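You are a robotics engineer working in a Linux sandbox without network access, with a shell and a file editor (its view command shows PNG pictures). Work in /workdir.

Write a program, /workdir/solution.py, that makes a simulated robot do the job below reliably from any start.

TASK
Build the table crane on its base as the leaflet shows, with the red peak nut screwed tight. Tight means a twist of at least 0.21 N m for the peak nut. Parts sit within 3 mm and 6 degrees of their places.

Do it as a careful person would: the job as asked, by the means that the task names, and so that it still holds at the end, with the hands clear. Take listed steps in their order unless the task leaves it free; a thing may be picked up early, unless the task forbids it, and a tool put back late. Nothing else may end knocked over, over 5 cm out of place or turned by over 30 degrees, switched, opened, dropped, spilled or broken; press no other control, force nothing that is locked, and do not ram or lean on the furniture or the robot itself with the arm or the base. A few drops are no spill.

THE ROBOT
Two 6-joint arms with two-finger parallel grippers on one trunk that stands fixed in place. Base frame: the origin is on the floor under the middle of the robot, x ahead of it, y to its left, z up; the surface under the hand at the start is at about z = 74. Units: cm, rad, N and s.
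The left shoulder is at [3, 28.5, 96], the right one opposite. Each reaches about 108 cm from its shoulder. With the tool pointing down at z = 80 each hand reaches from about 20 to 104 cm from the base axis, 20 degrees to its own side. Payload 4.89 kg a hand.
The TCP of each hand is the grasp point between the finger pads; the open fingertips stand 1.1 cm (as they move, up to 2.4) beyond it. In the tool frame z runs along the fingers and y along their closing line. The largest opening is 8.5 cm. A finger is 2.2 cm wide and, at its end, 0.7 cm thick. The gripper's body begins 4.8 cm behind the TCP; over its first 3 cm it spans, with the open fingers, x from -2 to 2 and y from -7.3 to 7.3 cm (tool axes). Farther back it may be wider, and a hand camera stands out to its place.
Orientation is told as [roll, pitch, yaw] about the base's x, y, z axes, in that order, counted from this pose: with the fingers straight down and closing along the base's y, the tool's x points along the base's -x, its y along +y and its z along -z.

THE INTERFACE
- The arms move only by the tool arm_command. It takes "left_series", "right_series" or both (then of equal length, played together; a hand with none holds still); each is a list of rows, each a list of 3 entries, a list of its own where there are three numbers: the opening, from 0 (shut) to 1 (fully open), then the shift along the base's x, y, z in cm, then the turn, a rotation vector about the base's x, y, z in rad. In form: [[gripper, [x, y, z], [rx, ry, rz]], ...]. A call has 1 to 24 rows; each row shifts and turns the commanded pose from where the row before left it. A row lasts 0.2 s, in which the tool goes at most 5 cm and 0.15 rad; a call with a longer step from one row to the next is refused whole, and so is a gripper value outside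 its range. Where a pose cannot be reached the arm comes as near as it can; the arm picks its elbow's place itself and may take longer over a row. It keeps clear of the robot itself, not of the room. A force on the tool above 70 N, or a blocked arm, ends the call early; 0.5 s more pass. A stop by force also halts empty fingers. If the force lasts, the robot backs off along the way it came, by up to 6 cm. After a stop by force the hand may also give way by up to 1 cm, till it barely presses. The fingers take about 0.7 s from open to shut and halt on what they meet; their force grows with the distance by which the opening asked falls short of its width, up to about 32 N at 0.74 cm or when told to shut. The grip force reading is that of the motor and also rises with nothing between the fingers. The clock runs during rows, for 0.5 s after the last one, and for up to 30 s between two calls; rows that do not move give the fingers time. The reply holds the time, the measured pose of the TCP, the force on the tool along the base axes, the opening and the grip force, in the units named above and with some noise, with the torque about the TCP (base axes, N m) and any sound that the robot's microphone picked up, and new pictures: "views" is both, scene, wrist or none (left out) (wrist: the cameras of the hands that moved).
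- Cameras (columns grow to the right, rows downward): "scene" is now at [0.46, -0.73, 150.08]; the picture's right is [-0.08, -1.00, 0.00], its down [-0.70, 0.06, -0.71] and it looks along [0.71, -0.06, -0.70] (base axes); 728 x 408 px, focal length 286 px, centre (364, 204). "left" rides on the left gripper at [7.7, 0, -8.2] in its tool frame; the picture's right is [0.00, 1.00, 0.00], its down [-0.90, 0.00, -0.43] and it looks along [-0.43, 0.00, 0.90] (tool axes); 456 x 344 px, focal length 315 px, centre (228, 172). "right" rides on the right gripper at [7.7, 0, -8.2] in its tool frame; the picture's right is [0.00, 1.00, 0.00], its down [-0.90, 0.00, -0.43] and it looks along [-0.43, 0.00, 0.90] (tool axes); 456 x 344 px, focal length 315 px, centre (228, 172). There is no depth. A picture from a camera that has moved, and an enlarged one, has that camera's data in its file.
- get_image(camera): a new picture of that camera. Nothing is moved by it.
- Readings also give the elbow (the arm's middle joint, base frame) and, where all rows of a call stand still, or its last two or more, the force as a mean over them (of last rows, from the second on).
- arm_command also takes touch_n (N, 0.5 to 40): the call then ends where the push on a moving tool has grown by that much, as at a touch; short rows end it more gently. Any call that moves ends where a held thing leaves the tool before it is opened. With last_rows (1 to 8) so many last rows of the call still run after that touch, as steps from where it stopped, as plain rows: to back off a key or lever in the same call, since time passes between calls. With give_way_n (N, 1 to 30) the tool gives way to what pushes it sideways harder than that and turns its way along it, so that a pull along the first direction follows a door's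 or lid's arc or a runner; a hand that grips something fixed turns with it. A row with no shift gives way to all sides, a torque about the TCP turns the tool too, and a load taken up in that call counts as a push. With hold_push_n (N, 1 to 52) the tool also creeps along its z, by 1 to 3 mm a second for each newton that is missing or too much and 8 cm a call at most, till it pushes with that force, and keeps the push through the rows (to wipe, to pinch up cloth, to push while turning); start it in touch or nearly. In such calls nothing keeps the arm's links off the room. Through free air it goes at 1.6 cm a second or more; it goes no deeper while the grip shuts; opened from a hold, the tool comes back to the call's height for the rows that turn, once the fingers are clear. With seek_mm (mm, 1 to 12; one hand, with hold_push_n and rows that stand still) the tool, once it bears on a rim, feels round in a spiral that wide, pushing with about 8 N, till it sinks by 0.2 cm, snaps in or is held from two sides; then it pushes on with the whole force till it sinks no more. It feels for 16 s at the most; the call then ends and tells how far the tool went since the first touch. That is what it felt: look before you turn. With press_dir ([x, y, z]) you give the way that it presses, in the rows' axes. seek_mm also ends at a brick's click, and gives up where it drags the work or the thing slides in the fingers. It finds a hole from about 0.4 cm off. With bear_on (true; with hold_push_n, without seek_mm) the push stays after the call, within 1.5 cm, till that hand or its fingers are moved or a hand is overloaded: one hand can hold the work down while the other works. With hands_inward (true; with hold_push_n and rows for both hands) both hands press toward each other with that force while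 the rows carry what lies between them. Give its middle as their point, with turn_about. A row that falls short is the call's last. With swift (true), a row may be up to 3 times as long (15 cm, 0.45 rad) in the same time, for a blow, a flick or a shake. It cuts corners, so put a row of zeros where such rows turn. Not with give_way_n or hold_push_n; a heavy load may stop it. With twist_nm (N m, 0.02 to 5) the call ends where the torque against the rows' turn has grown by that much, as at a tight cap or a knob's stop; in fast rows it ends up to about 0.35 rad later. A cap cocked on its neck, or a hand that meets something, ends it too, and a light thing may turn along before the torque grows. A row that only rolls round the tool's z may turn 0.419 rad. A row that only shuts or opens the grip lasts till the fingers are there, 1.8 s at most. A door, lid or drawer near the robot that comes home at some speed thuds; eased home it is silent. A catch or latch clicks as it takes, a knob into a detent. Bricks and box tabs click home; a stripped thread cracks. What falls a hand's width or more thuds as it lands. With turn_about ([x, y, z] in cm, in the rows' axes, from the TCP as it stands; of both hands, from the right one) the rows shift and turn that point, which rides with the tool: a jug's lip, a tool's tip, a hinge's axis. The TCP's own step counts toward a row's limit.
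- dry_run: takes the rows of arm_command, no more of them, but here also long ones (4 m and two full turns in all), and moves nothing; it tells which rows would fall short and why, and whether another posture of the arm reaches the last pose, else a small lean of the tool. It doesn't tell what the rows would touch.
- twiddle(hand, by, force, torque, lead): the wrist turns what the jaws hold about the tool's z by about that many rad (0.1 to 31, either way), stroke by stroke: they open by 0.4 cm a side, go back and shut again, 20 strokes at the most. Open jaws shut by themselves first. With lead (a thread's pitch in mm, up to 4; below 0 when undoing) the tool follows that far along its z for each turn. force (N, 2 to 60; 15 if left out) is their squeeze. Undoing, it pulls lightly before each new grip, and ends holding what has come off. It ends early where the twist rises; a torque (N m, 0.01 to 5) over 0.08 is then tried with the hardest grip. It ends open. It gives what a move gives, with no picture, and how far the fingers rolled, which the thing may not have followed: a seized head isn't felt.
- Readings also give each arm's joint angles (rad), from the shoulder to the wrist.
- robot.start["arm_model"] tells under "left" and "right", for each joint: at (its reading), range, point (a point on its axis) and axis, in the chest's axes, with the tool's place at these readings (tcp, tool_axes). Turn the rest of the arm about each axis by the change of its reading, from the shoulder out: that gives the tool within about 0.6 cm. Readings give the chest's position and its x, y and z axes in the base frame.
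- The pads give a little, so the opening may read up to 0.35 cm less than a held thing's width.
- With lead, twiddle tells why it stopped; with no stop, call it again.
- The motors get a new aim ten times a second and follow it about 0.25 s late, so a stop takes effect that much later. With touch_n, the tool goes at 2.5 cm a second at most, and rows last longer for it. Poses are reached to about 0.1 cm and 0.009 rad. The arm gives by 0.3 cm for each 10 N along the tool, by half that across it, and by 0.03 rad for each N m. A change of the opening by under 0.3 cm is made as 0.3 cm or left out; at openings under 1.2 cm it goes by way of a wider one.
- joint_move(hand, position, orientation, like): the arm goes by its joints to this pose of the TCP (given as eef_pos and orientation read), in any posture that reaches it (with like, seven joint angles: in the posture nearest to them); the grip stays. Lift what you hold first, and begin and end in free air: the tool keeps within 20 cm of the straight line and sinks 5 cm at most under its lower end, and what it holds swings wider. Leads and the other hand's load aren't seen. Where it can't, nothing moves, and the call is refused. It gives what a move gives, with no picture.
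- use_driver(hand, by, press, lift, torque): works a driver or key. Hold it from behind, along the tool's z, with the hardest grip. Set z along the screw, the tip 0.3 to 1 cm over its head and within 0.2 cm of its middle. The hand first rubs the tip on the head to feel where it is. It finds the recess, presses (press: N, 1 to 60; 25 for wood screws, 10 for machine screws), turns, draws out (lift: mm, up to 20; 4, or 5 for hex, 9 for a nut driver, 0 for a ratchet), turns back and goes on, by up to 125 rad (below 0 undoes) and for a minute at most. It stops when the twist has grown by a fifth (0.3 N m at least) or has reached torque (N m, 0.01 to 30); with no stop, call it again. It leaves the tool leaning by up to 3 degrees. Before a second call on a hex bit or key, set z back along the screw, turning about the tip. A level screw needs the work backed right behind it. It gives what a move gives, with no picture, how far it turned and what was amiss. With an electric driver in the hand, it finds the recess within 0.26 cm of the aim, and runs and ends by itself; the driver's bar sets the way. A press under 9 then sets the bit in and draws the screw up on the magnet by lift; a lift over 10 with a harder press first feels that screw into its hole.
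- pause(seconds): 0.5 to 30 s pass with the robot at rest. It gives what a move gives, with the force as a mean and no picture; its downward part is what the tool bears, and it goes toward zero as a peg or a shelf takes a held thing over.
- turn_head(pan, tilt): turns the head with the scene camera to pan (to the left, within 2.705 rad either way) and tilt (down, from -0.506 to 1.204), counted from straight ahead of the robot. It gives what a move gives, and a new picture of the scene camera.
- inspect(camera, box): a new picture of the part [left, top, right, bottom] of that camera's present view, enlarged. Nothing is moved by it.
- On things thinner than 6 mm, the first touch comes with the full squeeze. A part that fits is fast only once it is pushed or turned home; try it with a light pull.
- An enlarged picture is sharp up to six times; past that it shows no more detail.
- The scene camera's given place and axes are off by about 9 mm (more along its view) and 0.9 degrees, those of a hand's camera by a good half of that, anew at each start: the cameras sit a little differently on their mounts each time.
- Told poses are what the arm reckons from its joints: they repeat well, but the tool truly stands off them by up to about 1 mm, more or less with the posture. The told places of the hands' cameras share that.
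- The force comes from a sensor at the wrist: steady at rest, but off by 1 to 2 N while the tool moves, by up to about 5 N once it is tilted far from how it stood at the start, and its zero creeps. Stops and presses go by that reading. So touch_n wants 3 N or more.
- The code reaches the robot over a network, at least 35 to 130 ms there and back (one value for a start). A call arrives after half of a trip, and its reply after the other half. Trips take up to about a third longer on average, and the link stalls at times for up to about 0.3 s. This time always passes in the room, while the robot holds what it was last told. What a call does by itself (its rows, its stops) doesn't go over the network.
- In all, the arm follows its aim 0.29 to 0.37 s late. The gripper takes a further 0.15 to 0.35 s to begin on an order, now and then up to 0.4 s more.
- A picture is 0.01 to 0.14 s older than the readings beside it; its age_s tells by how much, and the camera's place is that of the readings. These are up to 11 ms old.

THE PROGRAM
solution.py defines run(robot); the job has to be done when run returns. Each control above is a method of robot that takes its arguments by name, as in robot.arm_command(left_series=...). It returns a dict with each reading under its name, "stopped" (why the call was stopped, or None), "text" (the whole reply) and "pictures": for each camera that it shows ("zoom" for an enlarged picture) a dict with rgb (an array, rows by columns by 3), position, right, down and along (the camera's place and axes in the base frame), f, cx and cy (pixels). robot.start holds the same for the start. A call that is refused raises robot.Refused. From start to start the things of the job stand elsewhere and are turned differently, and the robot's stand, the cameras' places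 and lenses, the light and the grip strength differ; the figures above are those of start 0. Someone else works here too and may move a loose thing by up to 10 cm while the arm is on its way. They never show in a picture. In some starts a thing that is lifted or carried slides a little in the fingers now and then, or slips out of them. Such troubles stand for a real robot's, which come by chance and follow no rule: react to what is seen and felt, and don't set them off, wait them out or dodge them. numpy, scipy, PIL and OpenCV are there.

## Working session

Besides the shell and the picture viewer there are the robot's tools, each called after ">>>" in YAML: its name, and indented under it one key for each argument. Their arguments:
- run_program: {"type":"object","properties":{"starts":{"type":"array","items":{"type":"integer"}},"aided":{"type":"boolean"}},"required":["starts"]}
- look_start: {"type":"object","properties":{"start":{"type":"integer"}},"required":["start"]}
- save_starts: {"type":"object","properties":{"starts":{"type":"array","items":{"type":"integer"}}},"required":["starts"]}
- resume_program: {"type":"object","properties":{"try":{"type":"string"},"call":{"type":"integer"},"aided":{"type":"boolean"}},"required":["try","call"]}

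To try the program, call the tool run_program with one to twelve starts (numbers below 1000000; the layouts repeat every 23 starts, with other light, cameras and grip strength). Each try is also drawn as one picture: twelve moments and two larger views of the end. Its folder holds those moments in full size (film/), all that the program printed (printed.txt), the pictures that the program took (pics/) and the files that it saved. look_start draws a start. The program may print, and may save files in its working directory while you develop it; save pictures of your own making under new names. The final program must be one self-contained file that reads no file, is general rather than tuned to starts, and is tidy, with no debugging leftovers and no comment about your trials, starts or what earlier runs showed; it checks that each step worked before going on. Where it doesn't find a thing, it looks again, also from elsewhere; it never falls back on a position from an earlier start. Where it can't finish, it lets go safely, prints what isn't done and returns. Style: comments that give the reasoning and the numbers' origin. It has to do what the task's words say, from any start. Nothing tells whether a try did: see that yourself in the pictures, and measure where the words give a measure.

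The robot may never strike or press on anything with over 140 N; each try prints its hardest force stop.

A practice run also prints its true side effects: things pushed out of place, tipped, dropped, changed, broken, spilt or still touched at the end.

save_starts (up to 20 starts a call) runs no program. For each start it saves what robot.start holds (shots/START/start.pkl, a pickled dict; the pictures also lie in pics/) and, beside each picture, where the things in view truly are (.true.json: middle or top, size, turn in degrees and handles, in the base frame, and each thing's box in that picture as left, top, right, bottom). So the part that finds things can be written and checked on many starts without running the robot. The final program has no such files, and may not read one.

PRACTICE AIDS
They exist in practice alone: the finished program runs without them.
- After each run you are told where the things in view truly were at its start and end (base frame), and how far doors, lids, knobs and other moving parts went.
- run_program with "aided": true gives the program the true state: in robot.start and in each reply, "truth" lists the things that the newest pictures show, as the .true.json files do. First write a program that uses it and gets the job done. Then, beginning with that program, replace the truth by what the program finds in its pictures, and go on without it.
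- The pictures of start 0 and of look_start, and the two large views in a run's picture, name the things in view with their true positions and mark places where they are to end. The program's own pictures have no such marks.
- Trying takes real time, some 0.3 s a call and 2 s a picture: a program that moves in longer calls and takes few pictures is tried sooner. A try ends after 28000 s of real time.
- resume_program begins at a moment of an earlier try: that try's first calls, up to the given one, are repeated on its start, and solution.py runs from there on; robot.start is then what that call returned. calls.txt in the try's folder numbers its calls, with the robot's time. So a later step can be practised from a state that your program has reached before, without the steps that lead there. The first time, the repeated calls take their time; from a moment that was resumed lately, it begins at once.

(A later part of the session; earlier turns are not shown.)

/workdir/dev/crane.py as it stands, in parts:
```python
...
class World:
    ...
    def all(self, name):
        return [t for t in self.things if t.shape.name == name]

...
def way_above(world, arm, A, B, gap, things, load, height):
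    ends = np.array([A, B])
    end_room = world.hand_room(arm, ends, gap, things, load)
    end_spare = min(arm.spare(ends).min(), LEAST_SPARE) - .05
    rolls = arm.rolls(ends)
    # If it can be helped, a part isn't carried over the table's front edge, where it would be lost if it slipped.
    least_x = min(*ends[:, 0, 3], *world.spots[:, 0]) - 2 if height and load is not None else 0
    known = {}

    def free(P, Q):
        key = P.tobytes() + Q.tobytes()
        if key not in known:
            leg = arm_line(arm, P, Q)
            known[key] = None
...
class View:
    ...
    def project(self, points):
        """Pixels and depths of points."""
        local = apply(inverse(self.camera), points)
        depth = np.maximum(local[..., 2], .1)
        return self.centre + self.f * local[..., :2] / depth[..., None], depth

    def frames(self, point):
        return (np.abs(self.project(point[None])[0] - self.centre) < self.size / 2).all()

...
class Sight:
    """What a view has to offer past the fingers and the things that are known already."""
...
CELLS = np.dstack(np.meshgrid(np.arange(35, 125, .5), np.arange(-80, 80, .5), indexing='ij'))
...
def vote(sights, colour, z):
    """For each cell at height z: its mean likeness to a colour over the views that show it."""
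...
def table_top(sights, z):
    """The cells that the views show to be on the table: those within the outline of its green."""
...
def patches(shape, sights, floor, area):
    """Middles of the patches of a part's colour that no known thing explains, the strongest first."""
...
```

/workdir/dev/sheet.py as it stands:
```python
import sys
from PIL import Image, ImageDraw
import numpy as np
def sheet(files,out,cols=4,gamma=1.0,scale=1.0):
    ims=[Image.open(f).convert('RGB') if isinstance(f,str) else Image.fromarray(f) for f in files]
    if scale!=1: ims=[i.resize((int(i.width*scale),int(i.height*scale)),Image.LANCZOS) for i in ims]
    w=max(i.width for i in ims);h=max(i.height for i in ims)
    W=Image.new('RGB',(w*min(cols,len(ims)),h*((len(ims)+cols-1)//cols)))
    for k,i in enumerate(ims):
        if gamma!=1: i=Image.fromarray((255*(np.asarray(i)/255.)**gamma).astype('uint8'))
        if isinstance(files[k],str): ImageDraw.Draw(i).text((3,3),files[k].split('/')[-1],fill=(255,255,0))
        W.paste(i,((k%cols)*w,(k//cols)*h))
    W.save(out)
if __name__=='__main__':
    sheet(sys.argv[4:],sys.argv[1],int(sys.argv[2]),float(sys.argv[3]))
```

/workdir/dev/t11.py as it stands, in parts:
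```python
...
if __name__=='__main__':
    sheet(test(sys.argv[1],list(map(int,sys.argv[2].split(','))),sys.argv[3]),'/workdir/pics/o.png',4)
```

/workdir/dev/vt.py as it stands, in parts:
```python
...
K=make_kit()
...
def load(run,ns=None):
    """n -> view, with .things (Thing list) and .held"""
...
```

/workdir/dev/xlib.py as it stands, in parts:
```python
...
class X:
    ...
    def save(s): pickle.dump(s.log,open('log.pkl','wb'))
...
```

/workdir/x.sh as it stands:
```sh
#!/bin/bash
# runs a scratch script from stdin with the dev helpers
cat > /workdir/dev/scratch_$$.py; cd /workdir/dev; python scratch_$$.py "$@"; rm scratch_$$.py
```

>>> run_program:
  starts: [7,9,12,14,15,16]
  aided: true

```text
start 7: the program ran to its end; ended at 829 s after 321 calls; force stops 0; side effects: none; picture: runs/020_start7/film.png
truly, at the start (base frame, cm): crane base middle [78.5, -7.5, 75.9], turned -90.0 degrees; ballast slab middle [65.2, -2.8, 74.8], turned -38.0 degrees; ballast slab middle [79.9, 9.0, 74.8], turned -137.0 degrees; ballast slab middle [82.8, 23.8, 74.8], turned 102.0 degrees; ballast slab middle [68.4, 8.4, 74.8], turned -19.0 degrees; mast section middle [63.6, -47.8, 77.3], turned -106.0 degrees; mast section middle [92.2, -38.9, 77.3], turned 99.0 degrees; mast section middle [84.7, -22.1, 77.3], turned -37.0 degrees; slewing deck middle [67.7, -28.6, 76.7], turned 86.0 degrees; crane jib middle [93.0, -5.9, 75.1], turned 94.0 degrees; crane cab middle [78.8, -53.3, 75.5], turned -105.0 degrees; counterweight middle [76.1, 30.3, 75.5], turned 24.0 degrees; counterweight middle [94.0, 16.5, 75.5], turned -79.0 degrees; crane winch middle [85.0, 30.8, 75.5], turned -141.0 degrees; hook block middle [68.6, -12.1, 74.9],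 turned -41.0 degrees; peak nut middle [67.5, -20.7, 75.3], turned -146.0 degrees
truly, at the end (base frame, cm): crane base middle [78.5, -7.5, 75.9], turned -90.0 degrees; ballast slab middle [78.5, -13.3, 75.8], turned -90.0 degrees; ballast slab middle [78.5, -1.7, 77.4], turned -90.0 degrees; ballast slab middle [78.5, -1.7, 75.8], turned 90.0 degrees; ballast slab middle [78.5, -13.3, 77.4], turned -91.0 degrees; mast section middle [78.5, -7.5, 78.9], turned -91.0 degrees; mast section middle [78.5, -7.5, 84.3], turned 88.0 degrees; mast section middle [78.5, -7.5, 89.7], turned -1.0 degrees; slewing deck middle [77.2, -7.5, 94.5], turned -91.0 degrees; crane jib middle [78.6, -11.1, 95.2], turned -90.0 degrees; crane cab middle [74.6, -7.4, 95.6], turned -91.0 degrees; counterweight middle [78.6, 3.2, 96.0], turned -90.0 degrees; counterweight middle [78.6, 1.4, 96.0], turned -90.0 degrees; crane winch middle [78.6, -1.9, 96.0], turned 90.0 degrees; hook block middle [78.6, -25.1, 93.4], turned -169.0 degrees; peak nut middle [78.5, -7.5, 98.5], turned -151.0 degrees
320 823s The crane is built and its nut is tight.
calls 321 t 829.1 cpu 87 real 1708 MB 382

start 9: the program ran to its end; ended at 1059 s after 436 calls; force stops 0; side effects: none; picture: runs/020_start9/film.png
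truly, at the start (base frame, cm): crane base middle [71.0, 4.7, 75.9], turned 107.0 degrees; ballast slab middle [91.7, 25.8, 74.8], turned 78.0 degrees; ballast slab middle [70.2, 39.6, 74.8], turned 170.0 degrees; ballast slab middle [65.9, 21.4, 74.8], turned -14.0 degrees; ballast slab middle [86.0, -0.8, 74.8], turned 169.0 degrees; mast section middle [64.3, -34.7, 77.3], turned 100.0 degrees; mast section middle [65.2, -21.3, 77.3], turned 12.0 degrees; mast section middle [78.6, -45.3, 77.3], turned 10.0 degrees; slewing deck middle [95.8, -29.5, 76.7], turned -107.0 degrees; crane jib middle [96.3, 0.8, 75.1], turned -86.0 degrees; crane cab middle [71.7, -25.6, 75.5], turned 93.0 degrees; counterweight middle [63.0, 46.6, 75.5], turned -94.0 degrees; counterweight middle [72.2, 20.3, 75.5], turned -11.0 degrees; crane winch middle [67.1, 29.8, 75.5], turned 40.0 degrees; hook block middle [73.7, -15.5, 74.9], turned -154.0 degrees; peak nut middle [98.8, -19.5, 75.3], turned -137.0 degrees
truly, at the end (base frame, cm): crane base middle [71.0, 4.7, 75.9], turned 107.0 degrees; ballast slab middle [69.3, 10.2, 75.8], turned 107.0 degrees; ballast slab middle [69.3, 10.2, 77.4], turned 107.0 degrees; ballast slab middle [72.8, -0.8, 75.8], turned -73.0 degrees; ballast slab middle [72.8, -0.9, 77.4], turned 107.0 degrees; mast section middle [71.1, 4.7, 84.3], turned 108.0 degrees; mast section middle [71.0, 4.7, 78.9], turned 18.0 degrees; mast section middle [71.1, 4.7, 89.7], turned 18.0 degrees; slewing deck middle [72.4, 5.1, 94.5], turned 108.0 degrees; crane jib middle [70.0, 8.1, 95.2], turned 108.0 degrees; crane cab middle [74.8, 5.9, 95.6], turned -72.0 degrees; counterweight middle [74.4, -5.6, 96.0], turned 108.0 degrees; counterweight middle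 [73.8, -3.8, 96.0], turned 108.0 degrees; crane winch middle [72.8, -0.7, 96.0], turned -72.0 degrees; hook block middle [65.8, 21.3, 93.4], turned 8.0 degrees; peak nut middle [71.1, 4.7, 98.5], turned -143.0 degrees
166 352s Step 9: the jib has left the fingers.
216 485s Step 10: the nut has left the fingers.
435 1054s The crane is built and its nut is tight.
calls 436 t 1058.8 cpu 141 real 2092 MB 497

start 12: the program ran to its end; ended at 866 s after 363 calls; force stops 0; side effects: none; picture: runs/020_start12/film.png
truly, at the start (base frame, cm): crane base middle [76.8, 4.2, 75.9], turned -87.0 degrees; ballast slab middle [66.0, 40.9, 74.8], turned 118.0 degrees; ballast slab middle [63.3, 21.3, 74.8], turned 135.0 degrees; ballast slab middle [89.7, 32.7, 74.8], turned 40.0 degrees; ballast slab middle [63.1, 9.5, 74.8], turned 144.0 degrees; mast section middle [63.5, -7.4, 77.3], turned -129.0 degrees; mast section middle [71.8, -35.5, 77.3], turned 58.0 degrees; mast section middle [87.1, -15.8, 77.3], turned -134.0 degrees; slewing deck middle [69.7, -47.2, 76.7], turned 2.0 degrees; crane jib middle [90.9, 9.7, 75.1], turned 95.0 degrees; crane cab middle [74.3, -20.4, 75.5], turned -115.0 degrees; counterweight middle [73.4, 26.2, 75.5], turned -8.0 degrees; counterweight middle [72.1, 32.2, 75.5], turned -16.0 degrees; crane winch middle [79.8, 35.3, 75.5], turned 28.0 degrees; hook block middle [63.6, 0.3, 74.9], turned 91.0 degrees; peak nut middle [81.8, -34.6, 75.3], turned 42.0 degrees
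truly, at the end (base frame, cm): crane base middle [76.8, 4.2, 75.9], turned -87.0 degrees; ballast slab middle [76.5, 10.0, 75.8], turned 93.0 degrees; ballast slab middle [77.1, -1.6, 75.8], turned 93.0 degrees; ballast slab middle [76.5, 9.9, 77.4], turned 93.0 degrees; ballast slab middle [77.0, -1.6, 77.4], turned 93.0 degrees; mast section middle [76.7, 4.2, 78.9], turned -87.0 degrees; mast section middle [76.7, 4.1, 84.3], turned 93.0 degrees; mast section middle [76.7, 4.1, 89.7], turned -177.0 degrees; slewing deck middle [75.3, 4.0, 94.5], turned -87.0 degrees; crane jib middle [76.8, 0.5, 95.2], turned -88.0 degrees; crane cab middle [72.8, 3.9, 95.6], turned -87.0 degrees; counterweight middle [76.3, 13.1, 96.0], turned -88.0 degrees; counterweight middle [76.2, 14.9, 96.0], turned -88.0 degrees; crane winch middle [76.4, 9.8, 96.0], turned -88.0 degrees; hook block middle [77.3, -13.3, 93.4], turned -171.0 degrees; peak nut middle [76.6, 4.1, 98.5], turned -116.0 degrees
95 208s Step 5: the mast is no longer where it was.
362 861s The crane is built and its nut is tight.
calls 363 t 866.1 cpu 102 real 1822 MB 386

start 14: the program ran to its end; ended at 1065 s after 447 calls; force stops 0; side effects: none; picture: runs/020_start14/film.png
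truly, at the start (base frame, cm): crane base middle [79.9, 10.7, 75.9], turned 178.0 degrees; ballast slab middle [78.1, 43.3, 74.8], turned -130.0 degrees; ballast slab middle [74.2, 23.5, 74.8], turned 54.0 degrees; ballast slab middle [89.6, 39.0, 74.8], turned -43.0 degrees; ballast slab middle [73.8, 31.3, 74.8], turned -88.0 degrees; mast section middle [87.3, -6.2, 77.3], turned -12.0 degrees; mast section middle [91.3, -28.4, 77.3], turned 175.0 degrees; mast section middle [79.7, -31.4, 77.3], turned -180.0 degrees; slewing deck middle [73.7, -14.5, 76.7], turned -48.0 degrees; crane jib middle [99.1, 8.0, 75.1], turned 93.0 degrees; crane cab middle [98.1, -17.4, 75.5], turned 39.0 degrees; counterweight middle [66.2, 26.7, 75.5], turned 146.0 degrees; counterweight middle [85.0, 23.6, 75.5], turned -40.0 degrees; crane winch middle [68.2, 45.8, 75.5], turned -153.0 degrees; hook block middle [64.0, 4.2, 74.9], turned -42.0 degrees; peak nut middle [67.2, -30.4, 75.3], turned 158.0 degrees
truly, at the end (base frame, cm): crane base middle [79.9, 10.7, 75.9], turned 178.0 degrees; ballast slab middle [85.7, 10.5, 77.4], turned 177.0 degrees; ballast slab middle [85.7, 10.4, 75.8], turned -3.0 degrees; ballast slab middle [74.1, 10.9, 77.4], turned 178.0 degrees; ballast slab middle [74.1, 10.9, 75.8], turned 178.0 degrees; mast section middle [79.9, 10.7, 89.7], turned -1.0 degrees; mast section middle [79.9, 10.7, 84.3], turned 178.0 degrees; mast section middle [79.9, 10.7, 78.9], turned 178.0 degrees; slewing deck middle [80.0, 12.0, 94.5], turned 179.0 degrees; crane jib middle [76.4, 10.8, 95.2], turned 177.0 degrees; crane cab middle [80.1, 14.5, 95.6], turned -1.0 degrees; counterweight middle [90.7, 10.2, 96.0], turned 178.0 degrees; counterweight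 middle [89.0, 10.2, 96.0], turned -3.0 degrees; crane winch middle [85.6, 10.4, 96.0], turned 177.0 degrees; hook block middle [62.5, 11.4, 93.4], turned 78.0 degrees; peak nut middle [80.0, 10.7, 98.5], turned -28.0 degrees
315 803s Step 13: the hook is nowhere to be seen.
361 900s Step 13: the hook is nowhere to be seen.
446 1060s The crane is built and its nut is tight.
calls 447 t 1065.4 cpu 128 real 2103 MB 580

start 15: the program ran to its end; ended at 881 s after 358 calls; force stops 0; side effects: none; picture: runs/020_start15/film.png
truly, at the start (base frame, cm): crane base middle [79.2, 4.8, 75.9], turned -83.0 degrees; ballast slab middle [85.4, 49.2, 74.8], turned 144.0 degrees; ballast slab middle [90.4, 30.9, 74.8], turned 90.0 degrees; ballast slab middle [78.5, 22.8, 74.8], turned 79.0 degrees; ballast slab middle [64.9, 39.9, 74.8], turned -129.0 degrees; mast section middle [66.0, 8.6, 77.3], turned 82.0 degrees; mast section middle [65.0, -26.4, 77.3], turned -49.0 degrees; mast section middle [76.2, -8.0, 77.3], turned 178.0 degrees; slewing deck middle [84.3, -35.0, 76.7], turned -153.0 degrees; crane jib middle [94.6, 1.5, 75.1], turned -74.0 degrees; crane cab middle [74.6, -19.0, 75.5], turned 101.0 degrees; counterweight middle [93.3, 22.7, 75.5], turned 137.0 degrees; counterweight middle [78.0, 32.1, 75.5], turned 30.0 degrees; crane winch middle [64.7, 29.6, 75.5], turned 10.0 degrees; hook block middle [63.4, -8.0, 74.9], turned -41.0 degrees; peak nut middle [84.1, -10.2, 75.3], turned 64.0 degrees
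truly, at the end (base frame, cm): crane base middle [79.2, 4.8, 75.9], turned -83.0 degrees; ballast slab middle [79.9, -0.9, 77.4], turned 97.0 degrees; ballast slab middle [79.9, -0.9, 75.8], turned 97.0 degrees; ballast slab middle [78.5, 10.6, 75.8], turned 97.0 degrees; ballast slab middle [78.5, 10.6, 77.4], turned -83.0 degrees; mast section middle [79.2, 4.8, 84.3], turned 95.0 degrees; mast section middle [79.2, 4.8, 89.7], turned -84.0 degrees; mast section middle [79.2, 4.8, 78.9], turned -174.0 degrees; slewing deck middle [77.8, 4.7, 94.5], turned -84.0 degrees; crane jib middle [79.6, 1.2, 95.2], turned -83.0 degrees; crane cab middle [75.3, 4.4, 95.6], turned 96.0 degrees; counterweight middle [77.9, 15.4, 96.0], turned 97.0 degrees; counterweight middle [78.2, 13.7, 96.0], turned -83.0 degrees; crane winch middle [78.5, 10.4, 96.0], turned -83.0 degrees; hook block middle [81.3, -12.6, 93.4], turned 27.0 degrees; peak nut middle [79.2, 4.8, 98.5], turned 95.0 degrees
54 120s Step 2: the slab has left the fingers.
357 875s The crane is built and its nut is tight.
calls 358 t 880.7 cpu 107 real 1838 MB 385

start 16: the program ran to its end; ended at 861 s after 343 calls; force stops 0; side effects: none; picture: runs/020_start16/film.png
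truly, at the start (base frame, cm): crane base middle [76.3, 1.5, 75.9], turned 7.0 degrees; ballast slab middle [69.1, 39.3, 74.8], turned -161.0 degrees; ballast slab middle [77.0, 41.7, 74.8], turned -12.0 degrees; ballast slab middle [91.3, 16.5, 74.8], turned -22.0 degrees; ballast slab middle [73.2, 27.9, 74.8], turned 77.0 degrees; mast section middle [83.8, -33.1, 77.3], turned 89.0 degrees; mast section middle [66.9, -37.1, 77.3], turned -85.0 degrees; mast section middle [84.0, -39.5, 77.3], turned -1.0 degrees; slewing deck middle [68.4, -15.6, 76.7], turned -71.0 degrees; crane jib middle [92.0, -23.4, 75.1], turned -91.0 degrees; crane cab middle [72.6, -40.4, 75.5], turned 74.0 degrees; counterweight middle [82.0, 29.6, 75.5], turned -157.0 degrees; counterweight middle [74.7, 18.3, 75.5], turned -53.0 degrees; crane winch middle [66.4, 14.0, 75.5], turned -97.0 degrees; hook block middle [81.8, -19.6, 74.9], turned -38.0 degrees; peak nut middle [68.0, -25.4, 75.3], turned 157.0 degrees
truly, at the end (base frame, cm): crane base middle [76.3, 1.5, 75.9], turned 7.0 degrees; ballast slab middle [70.6, 0.7, 77.4], turned -173.0 degrees; ballast slab middle [70.5, 0.7, 75.8], turned -173.0 degrees; ballast slab middle [82.0, 2.2, 77.4], turned -173.0 degrees; ballast slab middle [82.1, 2.2, 75.8], turned 7.0 degrees; mast section middle [76.3, 1.5, 89.7], turned -174.0 degrees; mast section middle [76.3, 1.5, 78.9], turned -84.0 degrees; mast section middle [76.3, 1.5, 84.3], turned 95.0 degrees; slewing deck middle [76.5, 0.2, 94.5], turned 7.0 degrees; crane jib middle [79.8, 1.9, 95.2], turned 7.0 degrees; crane cab middle [76.8, -2.4, 95.6], turned -173.0 degrees; counterweight middle [67.3, 0.4, 96.0], turned -173.0 degrees; counterweight middle [65.6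, 0.2, 96.0], turned 7.0 degrees; crane winch middle [70.6, 0.7, 96.0], turned -173.0 degrees; hook block middle [93.7, 3.6, 93.4], turned 108.0 degrees; peak nut middle [76.3, 1.5, 98.5], turned -48.0 degrees
40 96s Step 1: the slab has left the fingers.
63 146s Step 2: the slab has left the fingers.
73 172s Step 2: the slab has left the fingers.
342 855s The crane is built and its nut is tight.
calls 343 t 860.9 cpu 96 real 1723 MB 381
```

```bash
cd /workdir; grep -n "found\|guess\|tracked\|gone\|!!\|move" runs/020_start14/notes.txt | cut -c1-150 | grep -n -i "hook\|!!" ; grep -h "twiddle\|twist\|turned" runs/020_start*/notes.txt | cut -c1-170
```

```text
31:234:315   803 1628 !! Step 13: the hook is nowhere to be seen.
32:235:361   900 1761 !! Step 13: the hook is nowhere to be seen.
33:236:365   911 1774 guess hook 0.90 [62.88 2.88 75.17] 79.12 True
34:237:365   911 1774 tracked hook 0.90 [62.88 2.88 75.17] 79.12 True
35:238:365   911 1776 move left hook True 1.37 40.00 40.16 
38:319:446  1060 2098 !! The crane is built and its nut is tight.
203   456  799 twiddle None 9.01 0.42 [0.03 0.07 0.02] [0.07 -0.08 2.66]
206   498  933 twiddle None 9.01 0.23 [-0.03 0.07 0.03] [-0.02 0.02 2.64]
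209   540 1052 twiddle None 9.01 -0.02 [-0.07 0.04 0.02] [-0.02 0.01 2.55]
212   582 1186 twiddle None 9.01 -0.13 [0.01 0.11 0.02] [0.00 0.02 2.58]
215   600 1246 twiddle the twist at the wrist rose to the torque asked  1.94 -0.12 [-0.01 0.01 0.02] [0.06 -0.04 2.40]
220   607 1256 twist -4.60 [0.07 0.01 20.06] [0.09 0.33 -4.60]
225   618 1278 turned None
231   627 1296 twist -0.12 [0.09 0.02 20.05] [0.56 0.14 -0.13]
362   861 1815 twist 0.11 [0.02 -0.09 20.08] [0.82 -0.06 0.11]
239   536  904 twiddle None 9.01 0.45 [0.06 0.08 -0.01] [0.00 0.01 2.75]
242   577 1035 twiddle None 9.01 0.24 [0.08 0.05 -0.01] [-0.01 0.07 2.68]
245   618 1162 twiddle None 9.01 0.02 [-0.01 0.02 -0.01] [0.01 -0.09 2.71]
248   659 1312 twiddle None 9.01 -0.12 [0.10 0.06 -0.01] [-0.06 -0.03 2.64]
251   686 1412 twiddle the twist at the wrist rose to the torque asked  2.39 -0.19 [0.03 -0.02 -0.01] [0.02 -0.01 2.58]
256   693 1423 twist -5.32 [0.06 -0.09 20.22] [0.07 -0.19 -5.32]
261   703 1446 turned None
267   711 1460 twist 0.22 [-0.10 -0.11 20.15] [-0.39 -0.27 0.22]
446  1060 2098 twist -0.25 [-0.12 -0.05 20.09] [-0.69 0.20 -0.24]
213   500  888 twiddle None 9.01 0.41 [0.07 0.01 -0.01] [0.03 -0.09 2.82]
216   543 1028 twiddle None 9.01 0.22 [0.08 -0.03 0.00] [0.02 0.04 2.72]
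219   586 1169 twiddle None 9.01 0.03 [0.13 -0.02 0.00] [0.06 -0.04 2.68]
222   620 1290 twiddle None 9.01 -0.07 [0.06 0.00 0.00] [-0.11 -0.06 2.58]
225   647 1380 twiddle the twist at the wrist rose to the torque asked  2.43 -0.12 [0.07 0.02 0.00] [0.04 -0.15 2.56]
230   654 1391 twist -2.05 [0.03 -0.00 20.13] [0.52 -0.02 -2.05]
235   665 1411 turned None
241   672 1426 twist -0.17 [0.05 0.05 20.11] [0.63 0.05 -0.17]
357   875 1832 twist -0.25 [-0.01 0.06 20.09] [1.33 -0.20 -0.25]
216   508  893 twiddle None 9.01 0.51 [-0.10 0.00 -0.03] [0.11 -0.05 3.04]
219   541  986 twiddle None 9.01 0.34 [-0.05 0.09 -0.02] [0.03 0.02 2.91]
222   584 1107 twiddle None 9.01 0.16 [-0.05 0.07 -0.03] [-0.04 0.06 2.91]
225   625 1236 twiddle None 9.01 0.02 [-0.15 0.17 -0.02] [-0.02 -0.08 2.87]
228   653 1317 twiddle the twist at the wrist rose to the torque asked  2.36 -0.06 [-0.06 0.09 -0.04] [0.06 -0.05 2.94]
233   659 1327 twist -4.11 [0.00 0.01 20.04] [0.40 -0.04 -4.11]
238   669 1351 turned None
244   677 1366 twist -0.11 [0.00 0.01 20.07] [0.10 0.17 -0.11]
342   855 1718 twist -0.06 [-0.04 -0.03 20.09] [-0.43 -0.12 -0.06]
190   452  814 twiddle None 9.01 0.36 [0.03 -0.10 0.02] [0.05 0.00 2.84]
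193   494  927 twiddle None 9.01 0.14 [-0.03 -0.10 0.04] [-0.02 0.04 2.73]
196   537 1055 twiddle None 9.01 -0.02 [0.00 -0.01 0.02] [0.00 -0.01 2.72]
199   580 1195 twiddle None 9.01 -0.20 [-0.03 -0.04 0.02] [-0.02 -0.03 2.67]
202   599 1258 twiddle the twist at the wrist rose to the torque asked  1.92 -0.16 [-0.01 -0.07 0.02] [0.04 -0.03 2.62]
207   607 1269 twist -3.45 [0.03 -0.01 20.15] [0.26 0.15 -3.45]
212   617 1290 turned None
218   626 1307 twist -0.07 [0.01 0.09 20.07] [0.33 -0.02 -0.07]
320   823 1701 twist 0.20 [-0.00 0.08 20.10] [0.70 -0.07 0.21]
256   596 1057 twiddle None 9.01 0.49 [0.18 -0.07 -0.02] [-0.03 0.10 2.99]
259   637 1172 twiddle None 9.01 0.27 [0.17 -0.20 -0.01] [0.00 0.11 2.82]
262   679 1280 twiddle None 9.01 0.12 [0.17 -0.03 -0.02] [-0.04 0.06 2.78]
265   722 1408 twiddle None 9.01 -0.06 [0.12 -0.08 -0.01] [0.02 -0.02 2.79]
268   741 1467 twiddle the twist at the wrist rose to the torque asked  1.99 -0.11 [0.08 0.06 -0.02] [0.04 0.00 2.81]
273   748 1479 twist -3.68 [-0.05 -0.01 20.07] [-0.32 0.24 -3.68]
278   758 1497 turned None
284   767 1513 twist -0.12 [-0.10 -0.06 20.09] [-0.28 0.26 -0.12]
424  1036 2051 twist 1.70 [-0.05 -0.08 20.05] [0.03 -0.20 1.70]
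429  1045 2071 turned None
435  1054 2087 twist 0.28 [-0.09 -0.07 20.05] [-0.36 -0.21 0.28]
```

View /workdir/runs/020_start14/film.png

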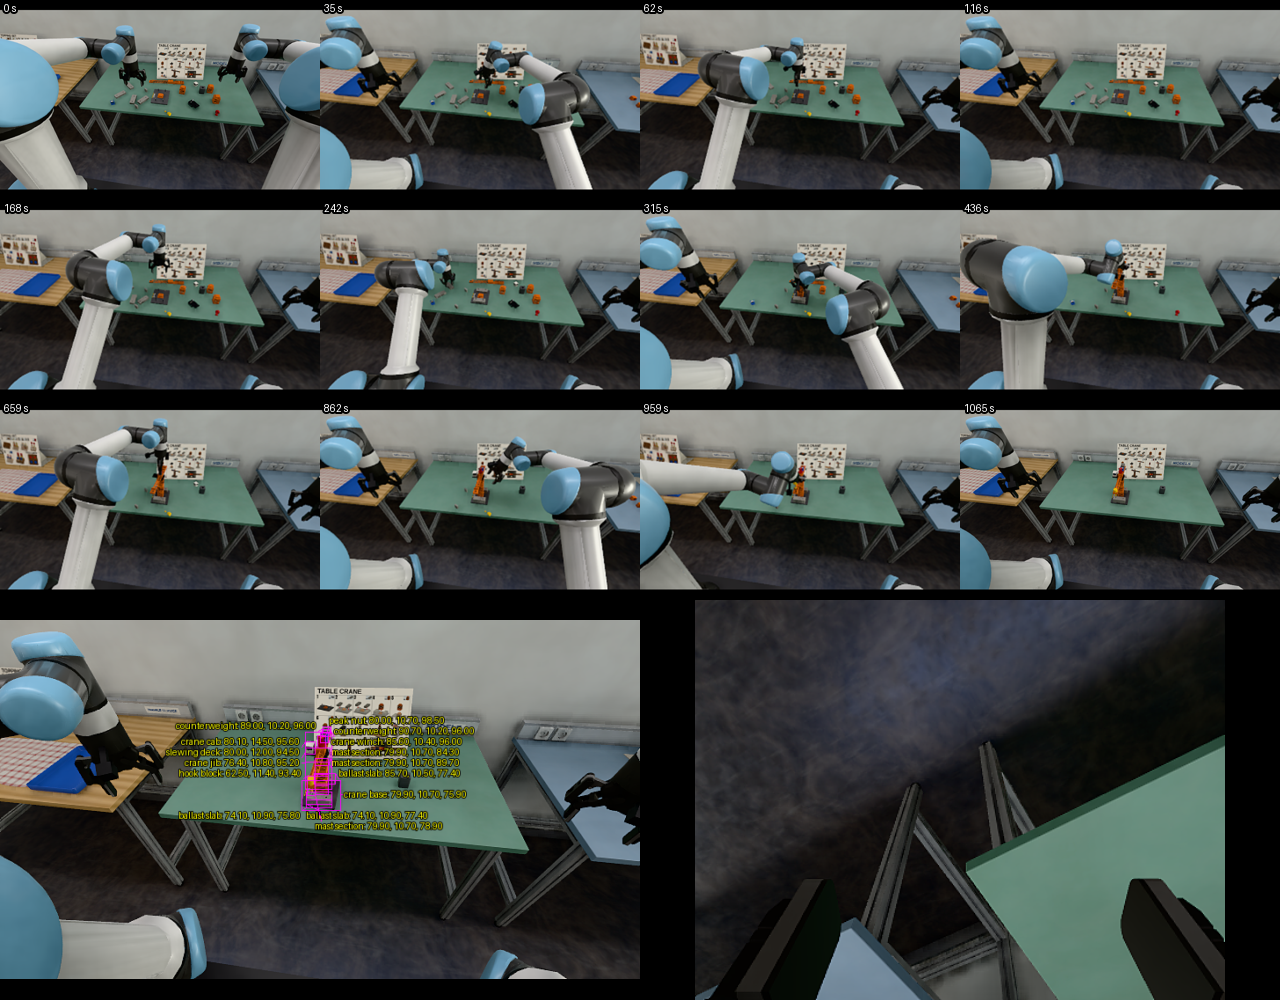

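```bash
cd /workdir; ./x.sh <<'EOF'
from vt import *
V=load('020_start14',range(1,45))
print([(n,v.tag) for n,v in V.items()])
vs=[v for v in V.values() if v.tag in('survey','look_at')]
last=list(V.values())[-1]
w=World(last.table); w.things=last.things
for v in vs: v.hand.mount=[u for u in V.values() if u.hand.side==v.hand.side][-1].hand.mount
S=[Sight(v,w.things) for v in vs]
top=table_top(S,w.table); 
print('front edge',CELLS[top][:,0].min(), CELLS[top&(abs(CELLS[...,1]-3)<1)][:,0].min())
vo=vote(S,'yellow',w.table+1.2); i=(abs(CELLS-[63,3])<4).all(2)
print(vo[i].reshape(15,15).round(1)); print(top[i].reshape(15,15)*1)
print(list(patches(K['hook'],S,w.table,top)), list(patches(K['hook'],S,w.table,top|True))[:5])
ims=[]
for v in vs:
    if v.frames(np.array([63,3,75.])): 
        p=v.project(np.array([[63.5,3.5,75.]]))[0][0]; im=cv2.getRectSubPix(v.rgb,(100,100),tuple(p)); ims.append(cv2.resize(im,None,fx=3,fy=3))
from PIL import Image
Image.fromarray(np.hstack(ims[:5])).save('/workdir/pics/o.png'); print(len(ims))
EOF
```

```text
[(3, 'survey'), (5, 'survey'), (7, 'survey'), (9, 'survey'), (12, 'survey'), (14, 'survey'), (16, 'survey'), (18, 'survey'), (20, 'look_at'), (22, 'look_at'), (24, 'look_at'), (26, 'look_at'), (29, 'look_at'), (31, 'look_at'), (33, 'look_at'), (35, 'look_at'), (37, 'look_at'), (39, 'look_at'), (42, 'look_at'), (44, 'look_at')]
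front edge 63.0 63.0
[[0.  0.  0.  0.  0.  0.  0.  0.  0.  0.  0.  0.  0.  0.  0. ]
 [0.  0.  0.  0.  0.  0.  0.  0.  0.  0.  0.  0.  0.  0.  0. ]
 [0.  0.  0.  0.1 0.2 0.1 0.  0.  0.  0.  0.  0.  0.  0.  0. ]
 [0.  0.  0.2 0.3 0.2 0.3 0.6 0.3 0.2 0.  0.  0.  0.  0.  0. ]
 [0.  0.  0.3 0.3 0.3 0.8 1.  1.  0.2 0.2 0.  0.  0.  0.  0. ]
 [0.  0.  0.2 0.3 0.8 1.  1.  1.  0.9 0.2 0.2 0.  0.  0.  0. ]
 [0.  0.  0.2 0.4 0.8 1.  1.  1.  1.  0.2 0.2 0.  0.  0.  0. ]
 [0.  0.  0.  0.5 0.8 0.9 1.  1.  1.  0.4 0.2 0.  0.  0.  0. ]
 [0.  0.  0.  0.1 0.4 0.9 0.9 0.9 1.  0.3 0.1 0.  0.  0.  0. ]
 [0.  0.  0.  0.  0.  0.2 0.4 0.5 0.3 0.1 0.  0.  0.1 0.1 0. ]
 [0.  0.  0.  0.  0.  0.  0.  0.  0.  0.  0.  0.5 0.5 0.3 0.1]
 [0.  0.  0.  0.  0.  0.  0.  0.  0.  0.  0.1 0.9 0.9 0.5 0.1]
 [0.  0.  0.  0.  0.  0.  0.  0.  0.  0.  0.1 0.4 0.6 0.2 0. ]
 [0.  0.  0.  0.  0.  0.  0.  0.  0.  0.  0.  0.  0.1 0.  0. ]
 [0.  0.  0.  0.  0.  0.  0.  0.  0.  0.  0.  0.  0.  0.  0. ]]
[[0 0 0 0 0 0 0 0 0 0 0 0 0 0 0]
 [0 0 0 0 0 0 0 0 0 0 0 0 0 0 0]
 [0 0 0 0 0 0 0 0 0 0 0 0 0 0 0]
 [0 0 0 0 0 0 0 0 0 0 0 0 0 0 0]
 [0 0 0 0 0 0 0 0 0 0 0 0 0 0 0]
 [0 0 0 0 0 0 0 0 0 0 0 0 0 0 0]
 [0 0 0 0 0 0 0 0 0 0 0 0 0 0 0]
 [1 1 1 1 1 1 1 1 1 1 1 1 1 1 1]
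 [1 1 1 1 1 1 1 1 1 1 1 1 1 1 1]
 [1 1 1 1 1 1 1 1 1 1 1 1 1 1 1]
 [1 1 1 1 1 1 1 1 1 1 1 1 1 1 1]
 [1 1 1 1 1 1 1 1 1 1 1 1 1 1 1]
 [1 1 1 1 1 1 1 1 1 1 1 1 1 1 1]
 [1 1 1 1 1 1 1 1 1 1 1 1 1 1 1]
 [1 1 1 1 1 1 1 1 1 1 1 1 1 1 1]]
[] [array([62.568,  2.619]), array([101.564,  77.936])]
6
```

```bash
cd /workdir; cat > dev/digest.py <<'EOF'
"""Development only: the unusual lines of a run's notes."""
import sys,glob,re
for d in sorted(sum((glob.glob('/workdir/runs/%s*'%a) for a in sys.argv[1:]),[])):
    print('==',d.split('/')[-1]); tries=0; cur=''
    for l in open(d+'/notes.txt'):
        w=l.split(); k=w[3]; f=[float(x) for x in re.findall(r'-?\d+\.\d+',l)]; show=False
        if k=='move': tries=0; cur=w[5]; show='pinch' in l or w[5]=='base'
        elif k=='above': tries+=1; show=tries>1
        elif k in('!!','gone','guess','tracked','CRASH'): show=True
        elif k=='seated': show=f[0]<.68 or max(map(abs,f[2:5]))>.15 or (max(map(abs,f[5:7]))>2)
        elif k=='in': show=f[0]<.6 or max(map(abs,f[1:4]))>.12 or max(map(abs,f[4:7]))>2
        elif k=='refit': show=f[0]<.7 or f[1]>.45
        elif k=='gauge': show=f[1]<.8*f[0] or abs(f[4])>.15 and cur!='hook' or max(abs(f[2]),abs(f[3]))>.15
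        elif k=='ease': show='None' not in l
        elif k=='at': show='None' not in l
        elif k=='gap': show=abs(f[0]-f[1])>.1
        elif k=='push': show=f[2]>(.85 if cur=='nut' else .12)
        elif k=='built': show=0<f[0]<.55 and f[1]>.2 or f[0]>.5 and f[1]>.2 and max(map(abs,f[2:5]))>.25
        elif k=='found': show=f[0]<.7
        elif k=='spiral': show=True
        if show: print(cur.ljust(6)[:6],l.rstrip()[:150])
EOF
python dev/digest.py 020
```

```text
== 020_start12
mast    95   208  335 refit mast 0.00 [0.13 0.02]
mast    95   208  335 refit mast -0.03 [0.22 0.08]
mast    95   208  335 refit mast -0.06 [0.13 0.02]
mast    95   208  335 !! Step 5: the mast is no longer where it was.
mast    99   214  346 guess mast 0.92 [65.30 -17.24 76.98] 0.29 True
mast    99   214  346 tracked mast 0.92 [65.30 -17.24 76.98] 0.29 True
mast   112   244  398 seated mast 0.93 1.00 [0.01 -0.20 0.05] [-1.39 -0.29 -0.10]
cab    269   695 1425 seated cab 0.84 2.00 [-0.00 -0.20 0.14] [0.08 0.07 -0.07]
hook   296   757 1551 spiral None [0.05 -0.07 0.14]
counte 331   817 1669 gauge 0.71 0.69 [0.08 -0.01 -0.18]
counte 333   820 1684 gauge 0.71 0.62 [0.06 0.05 -0.55]
counte 340   830 1718 above [-0.00 -0.01 1.51]
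counte 342   832 1735 gauge 0.45 0.45 [0.37 -0.00 -1.10]
counte 349   842 1770 above [-0.01 -0.06 1.48]
counte 362   861 1815 !! The crane is built and its nut is tight.
== 020_start14
mast   172   366  565 push stopped in row 12 (right hand): the force on the [-0.02 0.03 1.06] [-0.50 0.20 -0.20]
mast   179   374  580 above [0.02 -0.00 1.88]
jib    201   423  659 gap 3.25 3.00
jib    203   429  670 in hand jib 0.86 [-0.02 0.04 0.32] [1.65 0.22 -0.84] 3.04
jib    205   432  676 in hand jib 0.86 [-0.04 0.04 0.36] [1.96 0.14 -1.07] 3.04
cab    315   803 1628 !! Step 13: the hook is nowhere to be seen.
cab    361   900 1761 !! Step 13: the hook is nowhere to be seen.
cab    365   911 1774 guess hook 0.90 [62.88 2.88 75.17] 79.12 True
cab    365   911 1774 tracked hook 0.90 [62.88 2.88 75.17] 79.12 True
hook   381   951 1862 spiral None [0.06 0.04 0.13]
hook   388   961 1889 above [0.06 0.03 5.62]
hook   397   976 1925 above [0.04 0.00 5.73]
counte 446  1060 2098 !! The crane is built and its nut is tight.
== 020_start15
slab    54   120  213 !! Step 2: the slab has left the fingers.
slab    62   132  230 guess slab 0.89 [78.81 17.94 74.77] 0.65 True
slab    62   132  230 tracked slab 0.89 [78.81 17.94 74.77] 0.65 True
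slab    82   175  294 in hand slab 0.96 [0.01 0.03 0.37] [-0.11 -0.09 -0.04] 3.60
slab    84   178  300 in hand slab 0.94 [0.02 0.03 0.37] [-0.17 -0.08 -0.02] 3.60
slab    97   204  342 in hand slab 0.96 [0.00 0.03 0.31] [0.03 -0.03 -0.11] 3.60
slab    99   206  347 in hand slab 0.95 [-0.00 0.03 0.33] [0.09 0.01 -0.06] 3.60
mast   130   275  459 seated mast 0.92 1.00 [-0.03 -0.18 0.05] [-1.29 -0.01 -0.10]
deck   160   337  564 refit deck 0.67 [0.12 0.01]
deck   160   337  564 refit deck 0.65 [0.12 0.01]
hook   293   773 1613 gauge 0.75 0.60 [-0.01 0.06 0.03]
counte 310   804 1668 ease 0.45 stopped in row 10 (left hand): the force on the  [-0.05 -0.00 0.71] [0.10 -1.00 0.30]
counte 317   814 1691 above [0.06 0.04 1.55]
counte 319   816 1702 gauge 0.68 0.68 [0.12 -0.02 -0.38]
counte 326   826 1727 above [-0.04 0.08 1.50]
counte 357   875 1832 !! The crane is built and its nut is tight.
== 020_start16
        18    25   40 found base 0.67 [75.62 1.29 74.58] 1.33 True
slab    40    96  173 !! Step 1: the slab has left the fingers.
slab    44   103  185 guess slab 0.93 [78.42 13.95 74.84] 179.89 True
slab    44   103  185 tracked slab 0.93 [78.42 13.95 74.84] 179.89 True
slab    63   146  249 !! Step 2: the slab has left the fingers.
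slab    67   153  260 guess slab 0.95 [77.08 41.79 74.84] 1.14 True
slab    67   153  260 tracked slab 0.95 [77.08 41.79 74.84] 1.14 True
slab    73   172  283 !! Step 2: the slab has left the fingers.
slab    77   178  294 guess slab 0.94 [74.80 27.04 74.84] 179.49 True
slab    77   178  294 tracked slab 0.94 [74.80 27.04 74.84] 179.49 True
slab    98   228  368 in hand slab 0.95 [-0.01 0.00 0.46] [0.02 0.14 -0.29] 3.60
slab   100   230  374 in hand slab 0.94 [-0.01 0.00 0.46] [0.06 0.17 -0.27] 3.60
mast   140   316  516 in hand mast 0.86 [0.00 0.06 0.50] [-0.13 -0.15 0.20] 4.37
mast   142   319  522 in hand mast 0.87 [0.00 0.06 0.50] [-0.11 -0.23 0.28] 4.37
mast   155   346  567 in hand mast 0.88 [0.01 0.04 0.50] [-0.39 -0.15 0.39] 4.37
mast   157   349  573 in hand mast 0.89 [0.02 0.04 0.50] [-0.82 -0.21 0.41] 4.37
deck   166   364  599 refit nut 0.52 [0.09 0.02]
jib    180   396  649 refit jib 0.67 [0.14 0.00]
nut    244   677 1365 built mast 0.93 0.27 [-0.34 -0.08 0.01] [0.08 -0.09 1.26]
hook   295   773 1552 gauge 0.82 0.62 [0.03 0.05 -0.09]
counte 342   855 1717 built mast 0.85 0.44 [0.03 0.32 -0.00] [-0.05 -0.00 -6.54]
counte 342   855 1718 !! The crane is built and its nut is tight.
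== 020_start7
mast   107   242  414 seated mast 0.91 1.00 [0.03 -0.18 0.11] [-1.06 -0.05 -0.50]
jib    163   360  623 seated jib 0.92 0.53 [0.01 0.01 0.19] [0.17 1.66 0.55]
winch  226   647 1341 in hand winch 0.81 [-0.00 -0.03 -0.15] [-0.01 -0.03 -0.02] 2.58
hook   273   742 1553 spiral None [0.04 0.03 0.12]
counte 306   802 1656 in hand counterweight 0.58 [0.00 0.02 -0.01] [0.02 -0.00 -0.02] 2.81
counte 320   823 1701 !! The crane is built and its nut is tight.
== 020_start9
        35    69  133 found deck 0.67 [96.59 -29.58 75.58] 1.32 True
slab    41    96  179 in hand slab 0.93 [0.00 -0.00 0.23] [0.02 -0.12 -0.08] 3.60
slab    43    99  185 in hand slab 0.94 [0.00 -0.00 0.24] [0.04 -0.20 -0.06] 3.60
mast   100   218  372 in hand mast 0.80 [-0.00 -0.05 0.39] [-0.58 0.12 0.20] 4.37
mast   102   221  378 in hand mast 0.82 [-0.01 -0.06 0.39] [-0.79 0.32 0.14] 4.37
deck   137   289  495 refit deck 0.69 [0.16 0.01]
deck   137   289  495 refit deck 0.66 [0.16 0.01]
deck   149   313  536 seated deck 0.77 1.00 [0.00 -0.12 -0.17] [0.03 -0.52 -0.84]
jib    166   352  596 !! Step 9: the jib has left the fingers.
jib    170   358  617 guess jib 0.86 [85.42 43.60 75.38] 178.16 True
jib    170   358  617 tracked jib 0.86 [85.42 43.60 75.38] 178.16 True
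jib    170   358  618 move left jib False 3.91 180.00 0.00 pinch
jib    180   392  665 refit jib 0.24 [0.07 0.02]
jib    180   392  665 refit jib 0.19 [0.22 0.02]
jib    180   392  665 refit jib 0.18 [0.08 0.03]
jib    184   398  688 guess jib 0.82 [87.07 42.11 75.78] 92.73 True
jib    184   398  688 tracked jib 0.82 [87.07 42.11 75.78] 92.73 True
jib    184   398  689 move left jib False 0.46 40.00 50.00 pinch
jib    189   426  720 gap 4.39 4.50
jib    210   468  806 seated jib 0.96 0.58 [-0.12 0.00 0.12] [0.30 2.42 0.25]
nut    216   485  829 !! Step 10: the nut has left the fingers.
nut    220   491  840 guess nut 0.88 [94.36 -12.79 75.33] 102.78 True
nut    220   491  840 tracked nut 0.88 [94.36 -12.79 75.33] 102.78 True
nut    232   519  880 refit nut 0.32 [0.07 0.01]
nut    232   519  880 refit nut 0.83 [0.59 0.05]
hook   352   910 1781 spiral None [-0.00 -0.01 0.16]
counte 385   977 1897 in hand counterweight 0.90 [0.17 0.12 -0.29] [0.05 0.02 0.00] 2.81
counte 387   980 1902 in hand counterweight 0.90 [0.15 0.12 -0.26] [0.05 -0.07 0.01] 2.81
counte 389   982 1909 in hand counterweight 0.89 [-0.02 -0.04 0.11] [-0.19 -9.17 -0.10] 2.81
counte 394   991 1932 gauge 0.72 0.75 [0.05 -0.00 -0.42]
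counte 401  1001 1959 above [0.02 -0.03 1.56]
counte 403  1003 1968 ease 0.45 stopped in row 8 (left hand): the force on the t [0.00 -0.02 0.92] [0.70 -2.10 -1.20]
counte 410  1013 1992 above [0.02 0.08 1.45]
counte 412  1016 2003 gauge 0.77 0.72 [0.18 0.05 0.00]
counte 424  1036 2050 built mast 0.76 0.58 [0.26 -0.14 0.00] [0.18 0.07 5.38]
counte 435  1054 2087 !! The crane is built and its nut is tight.
```

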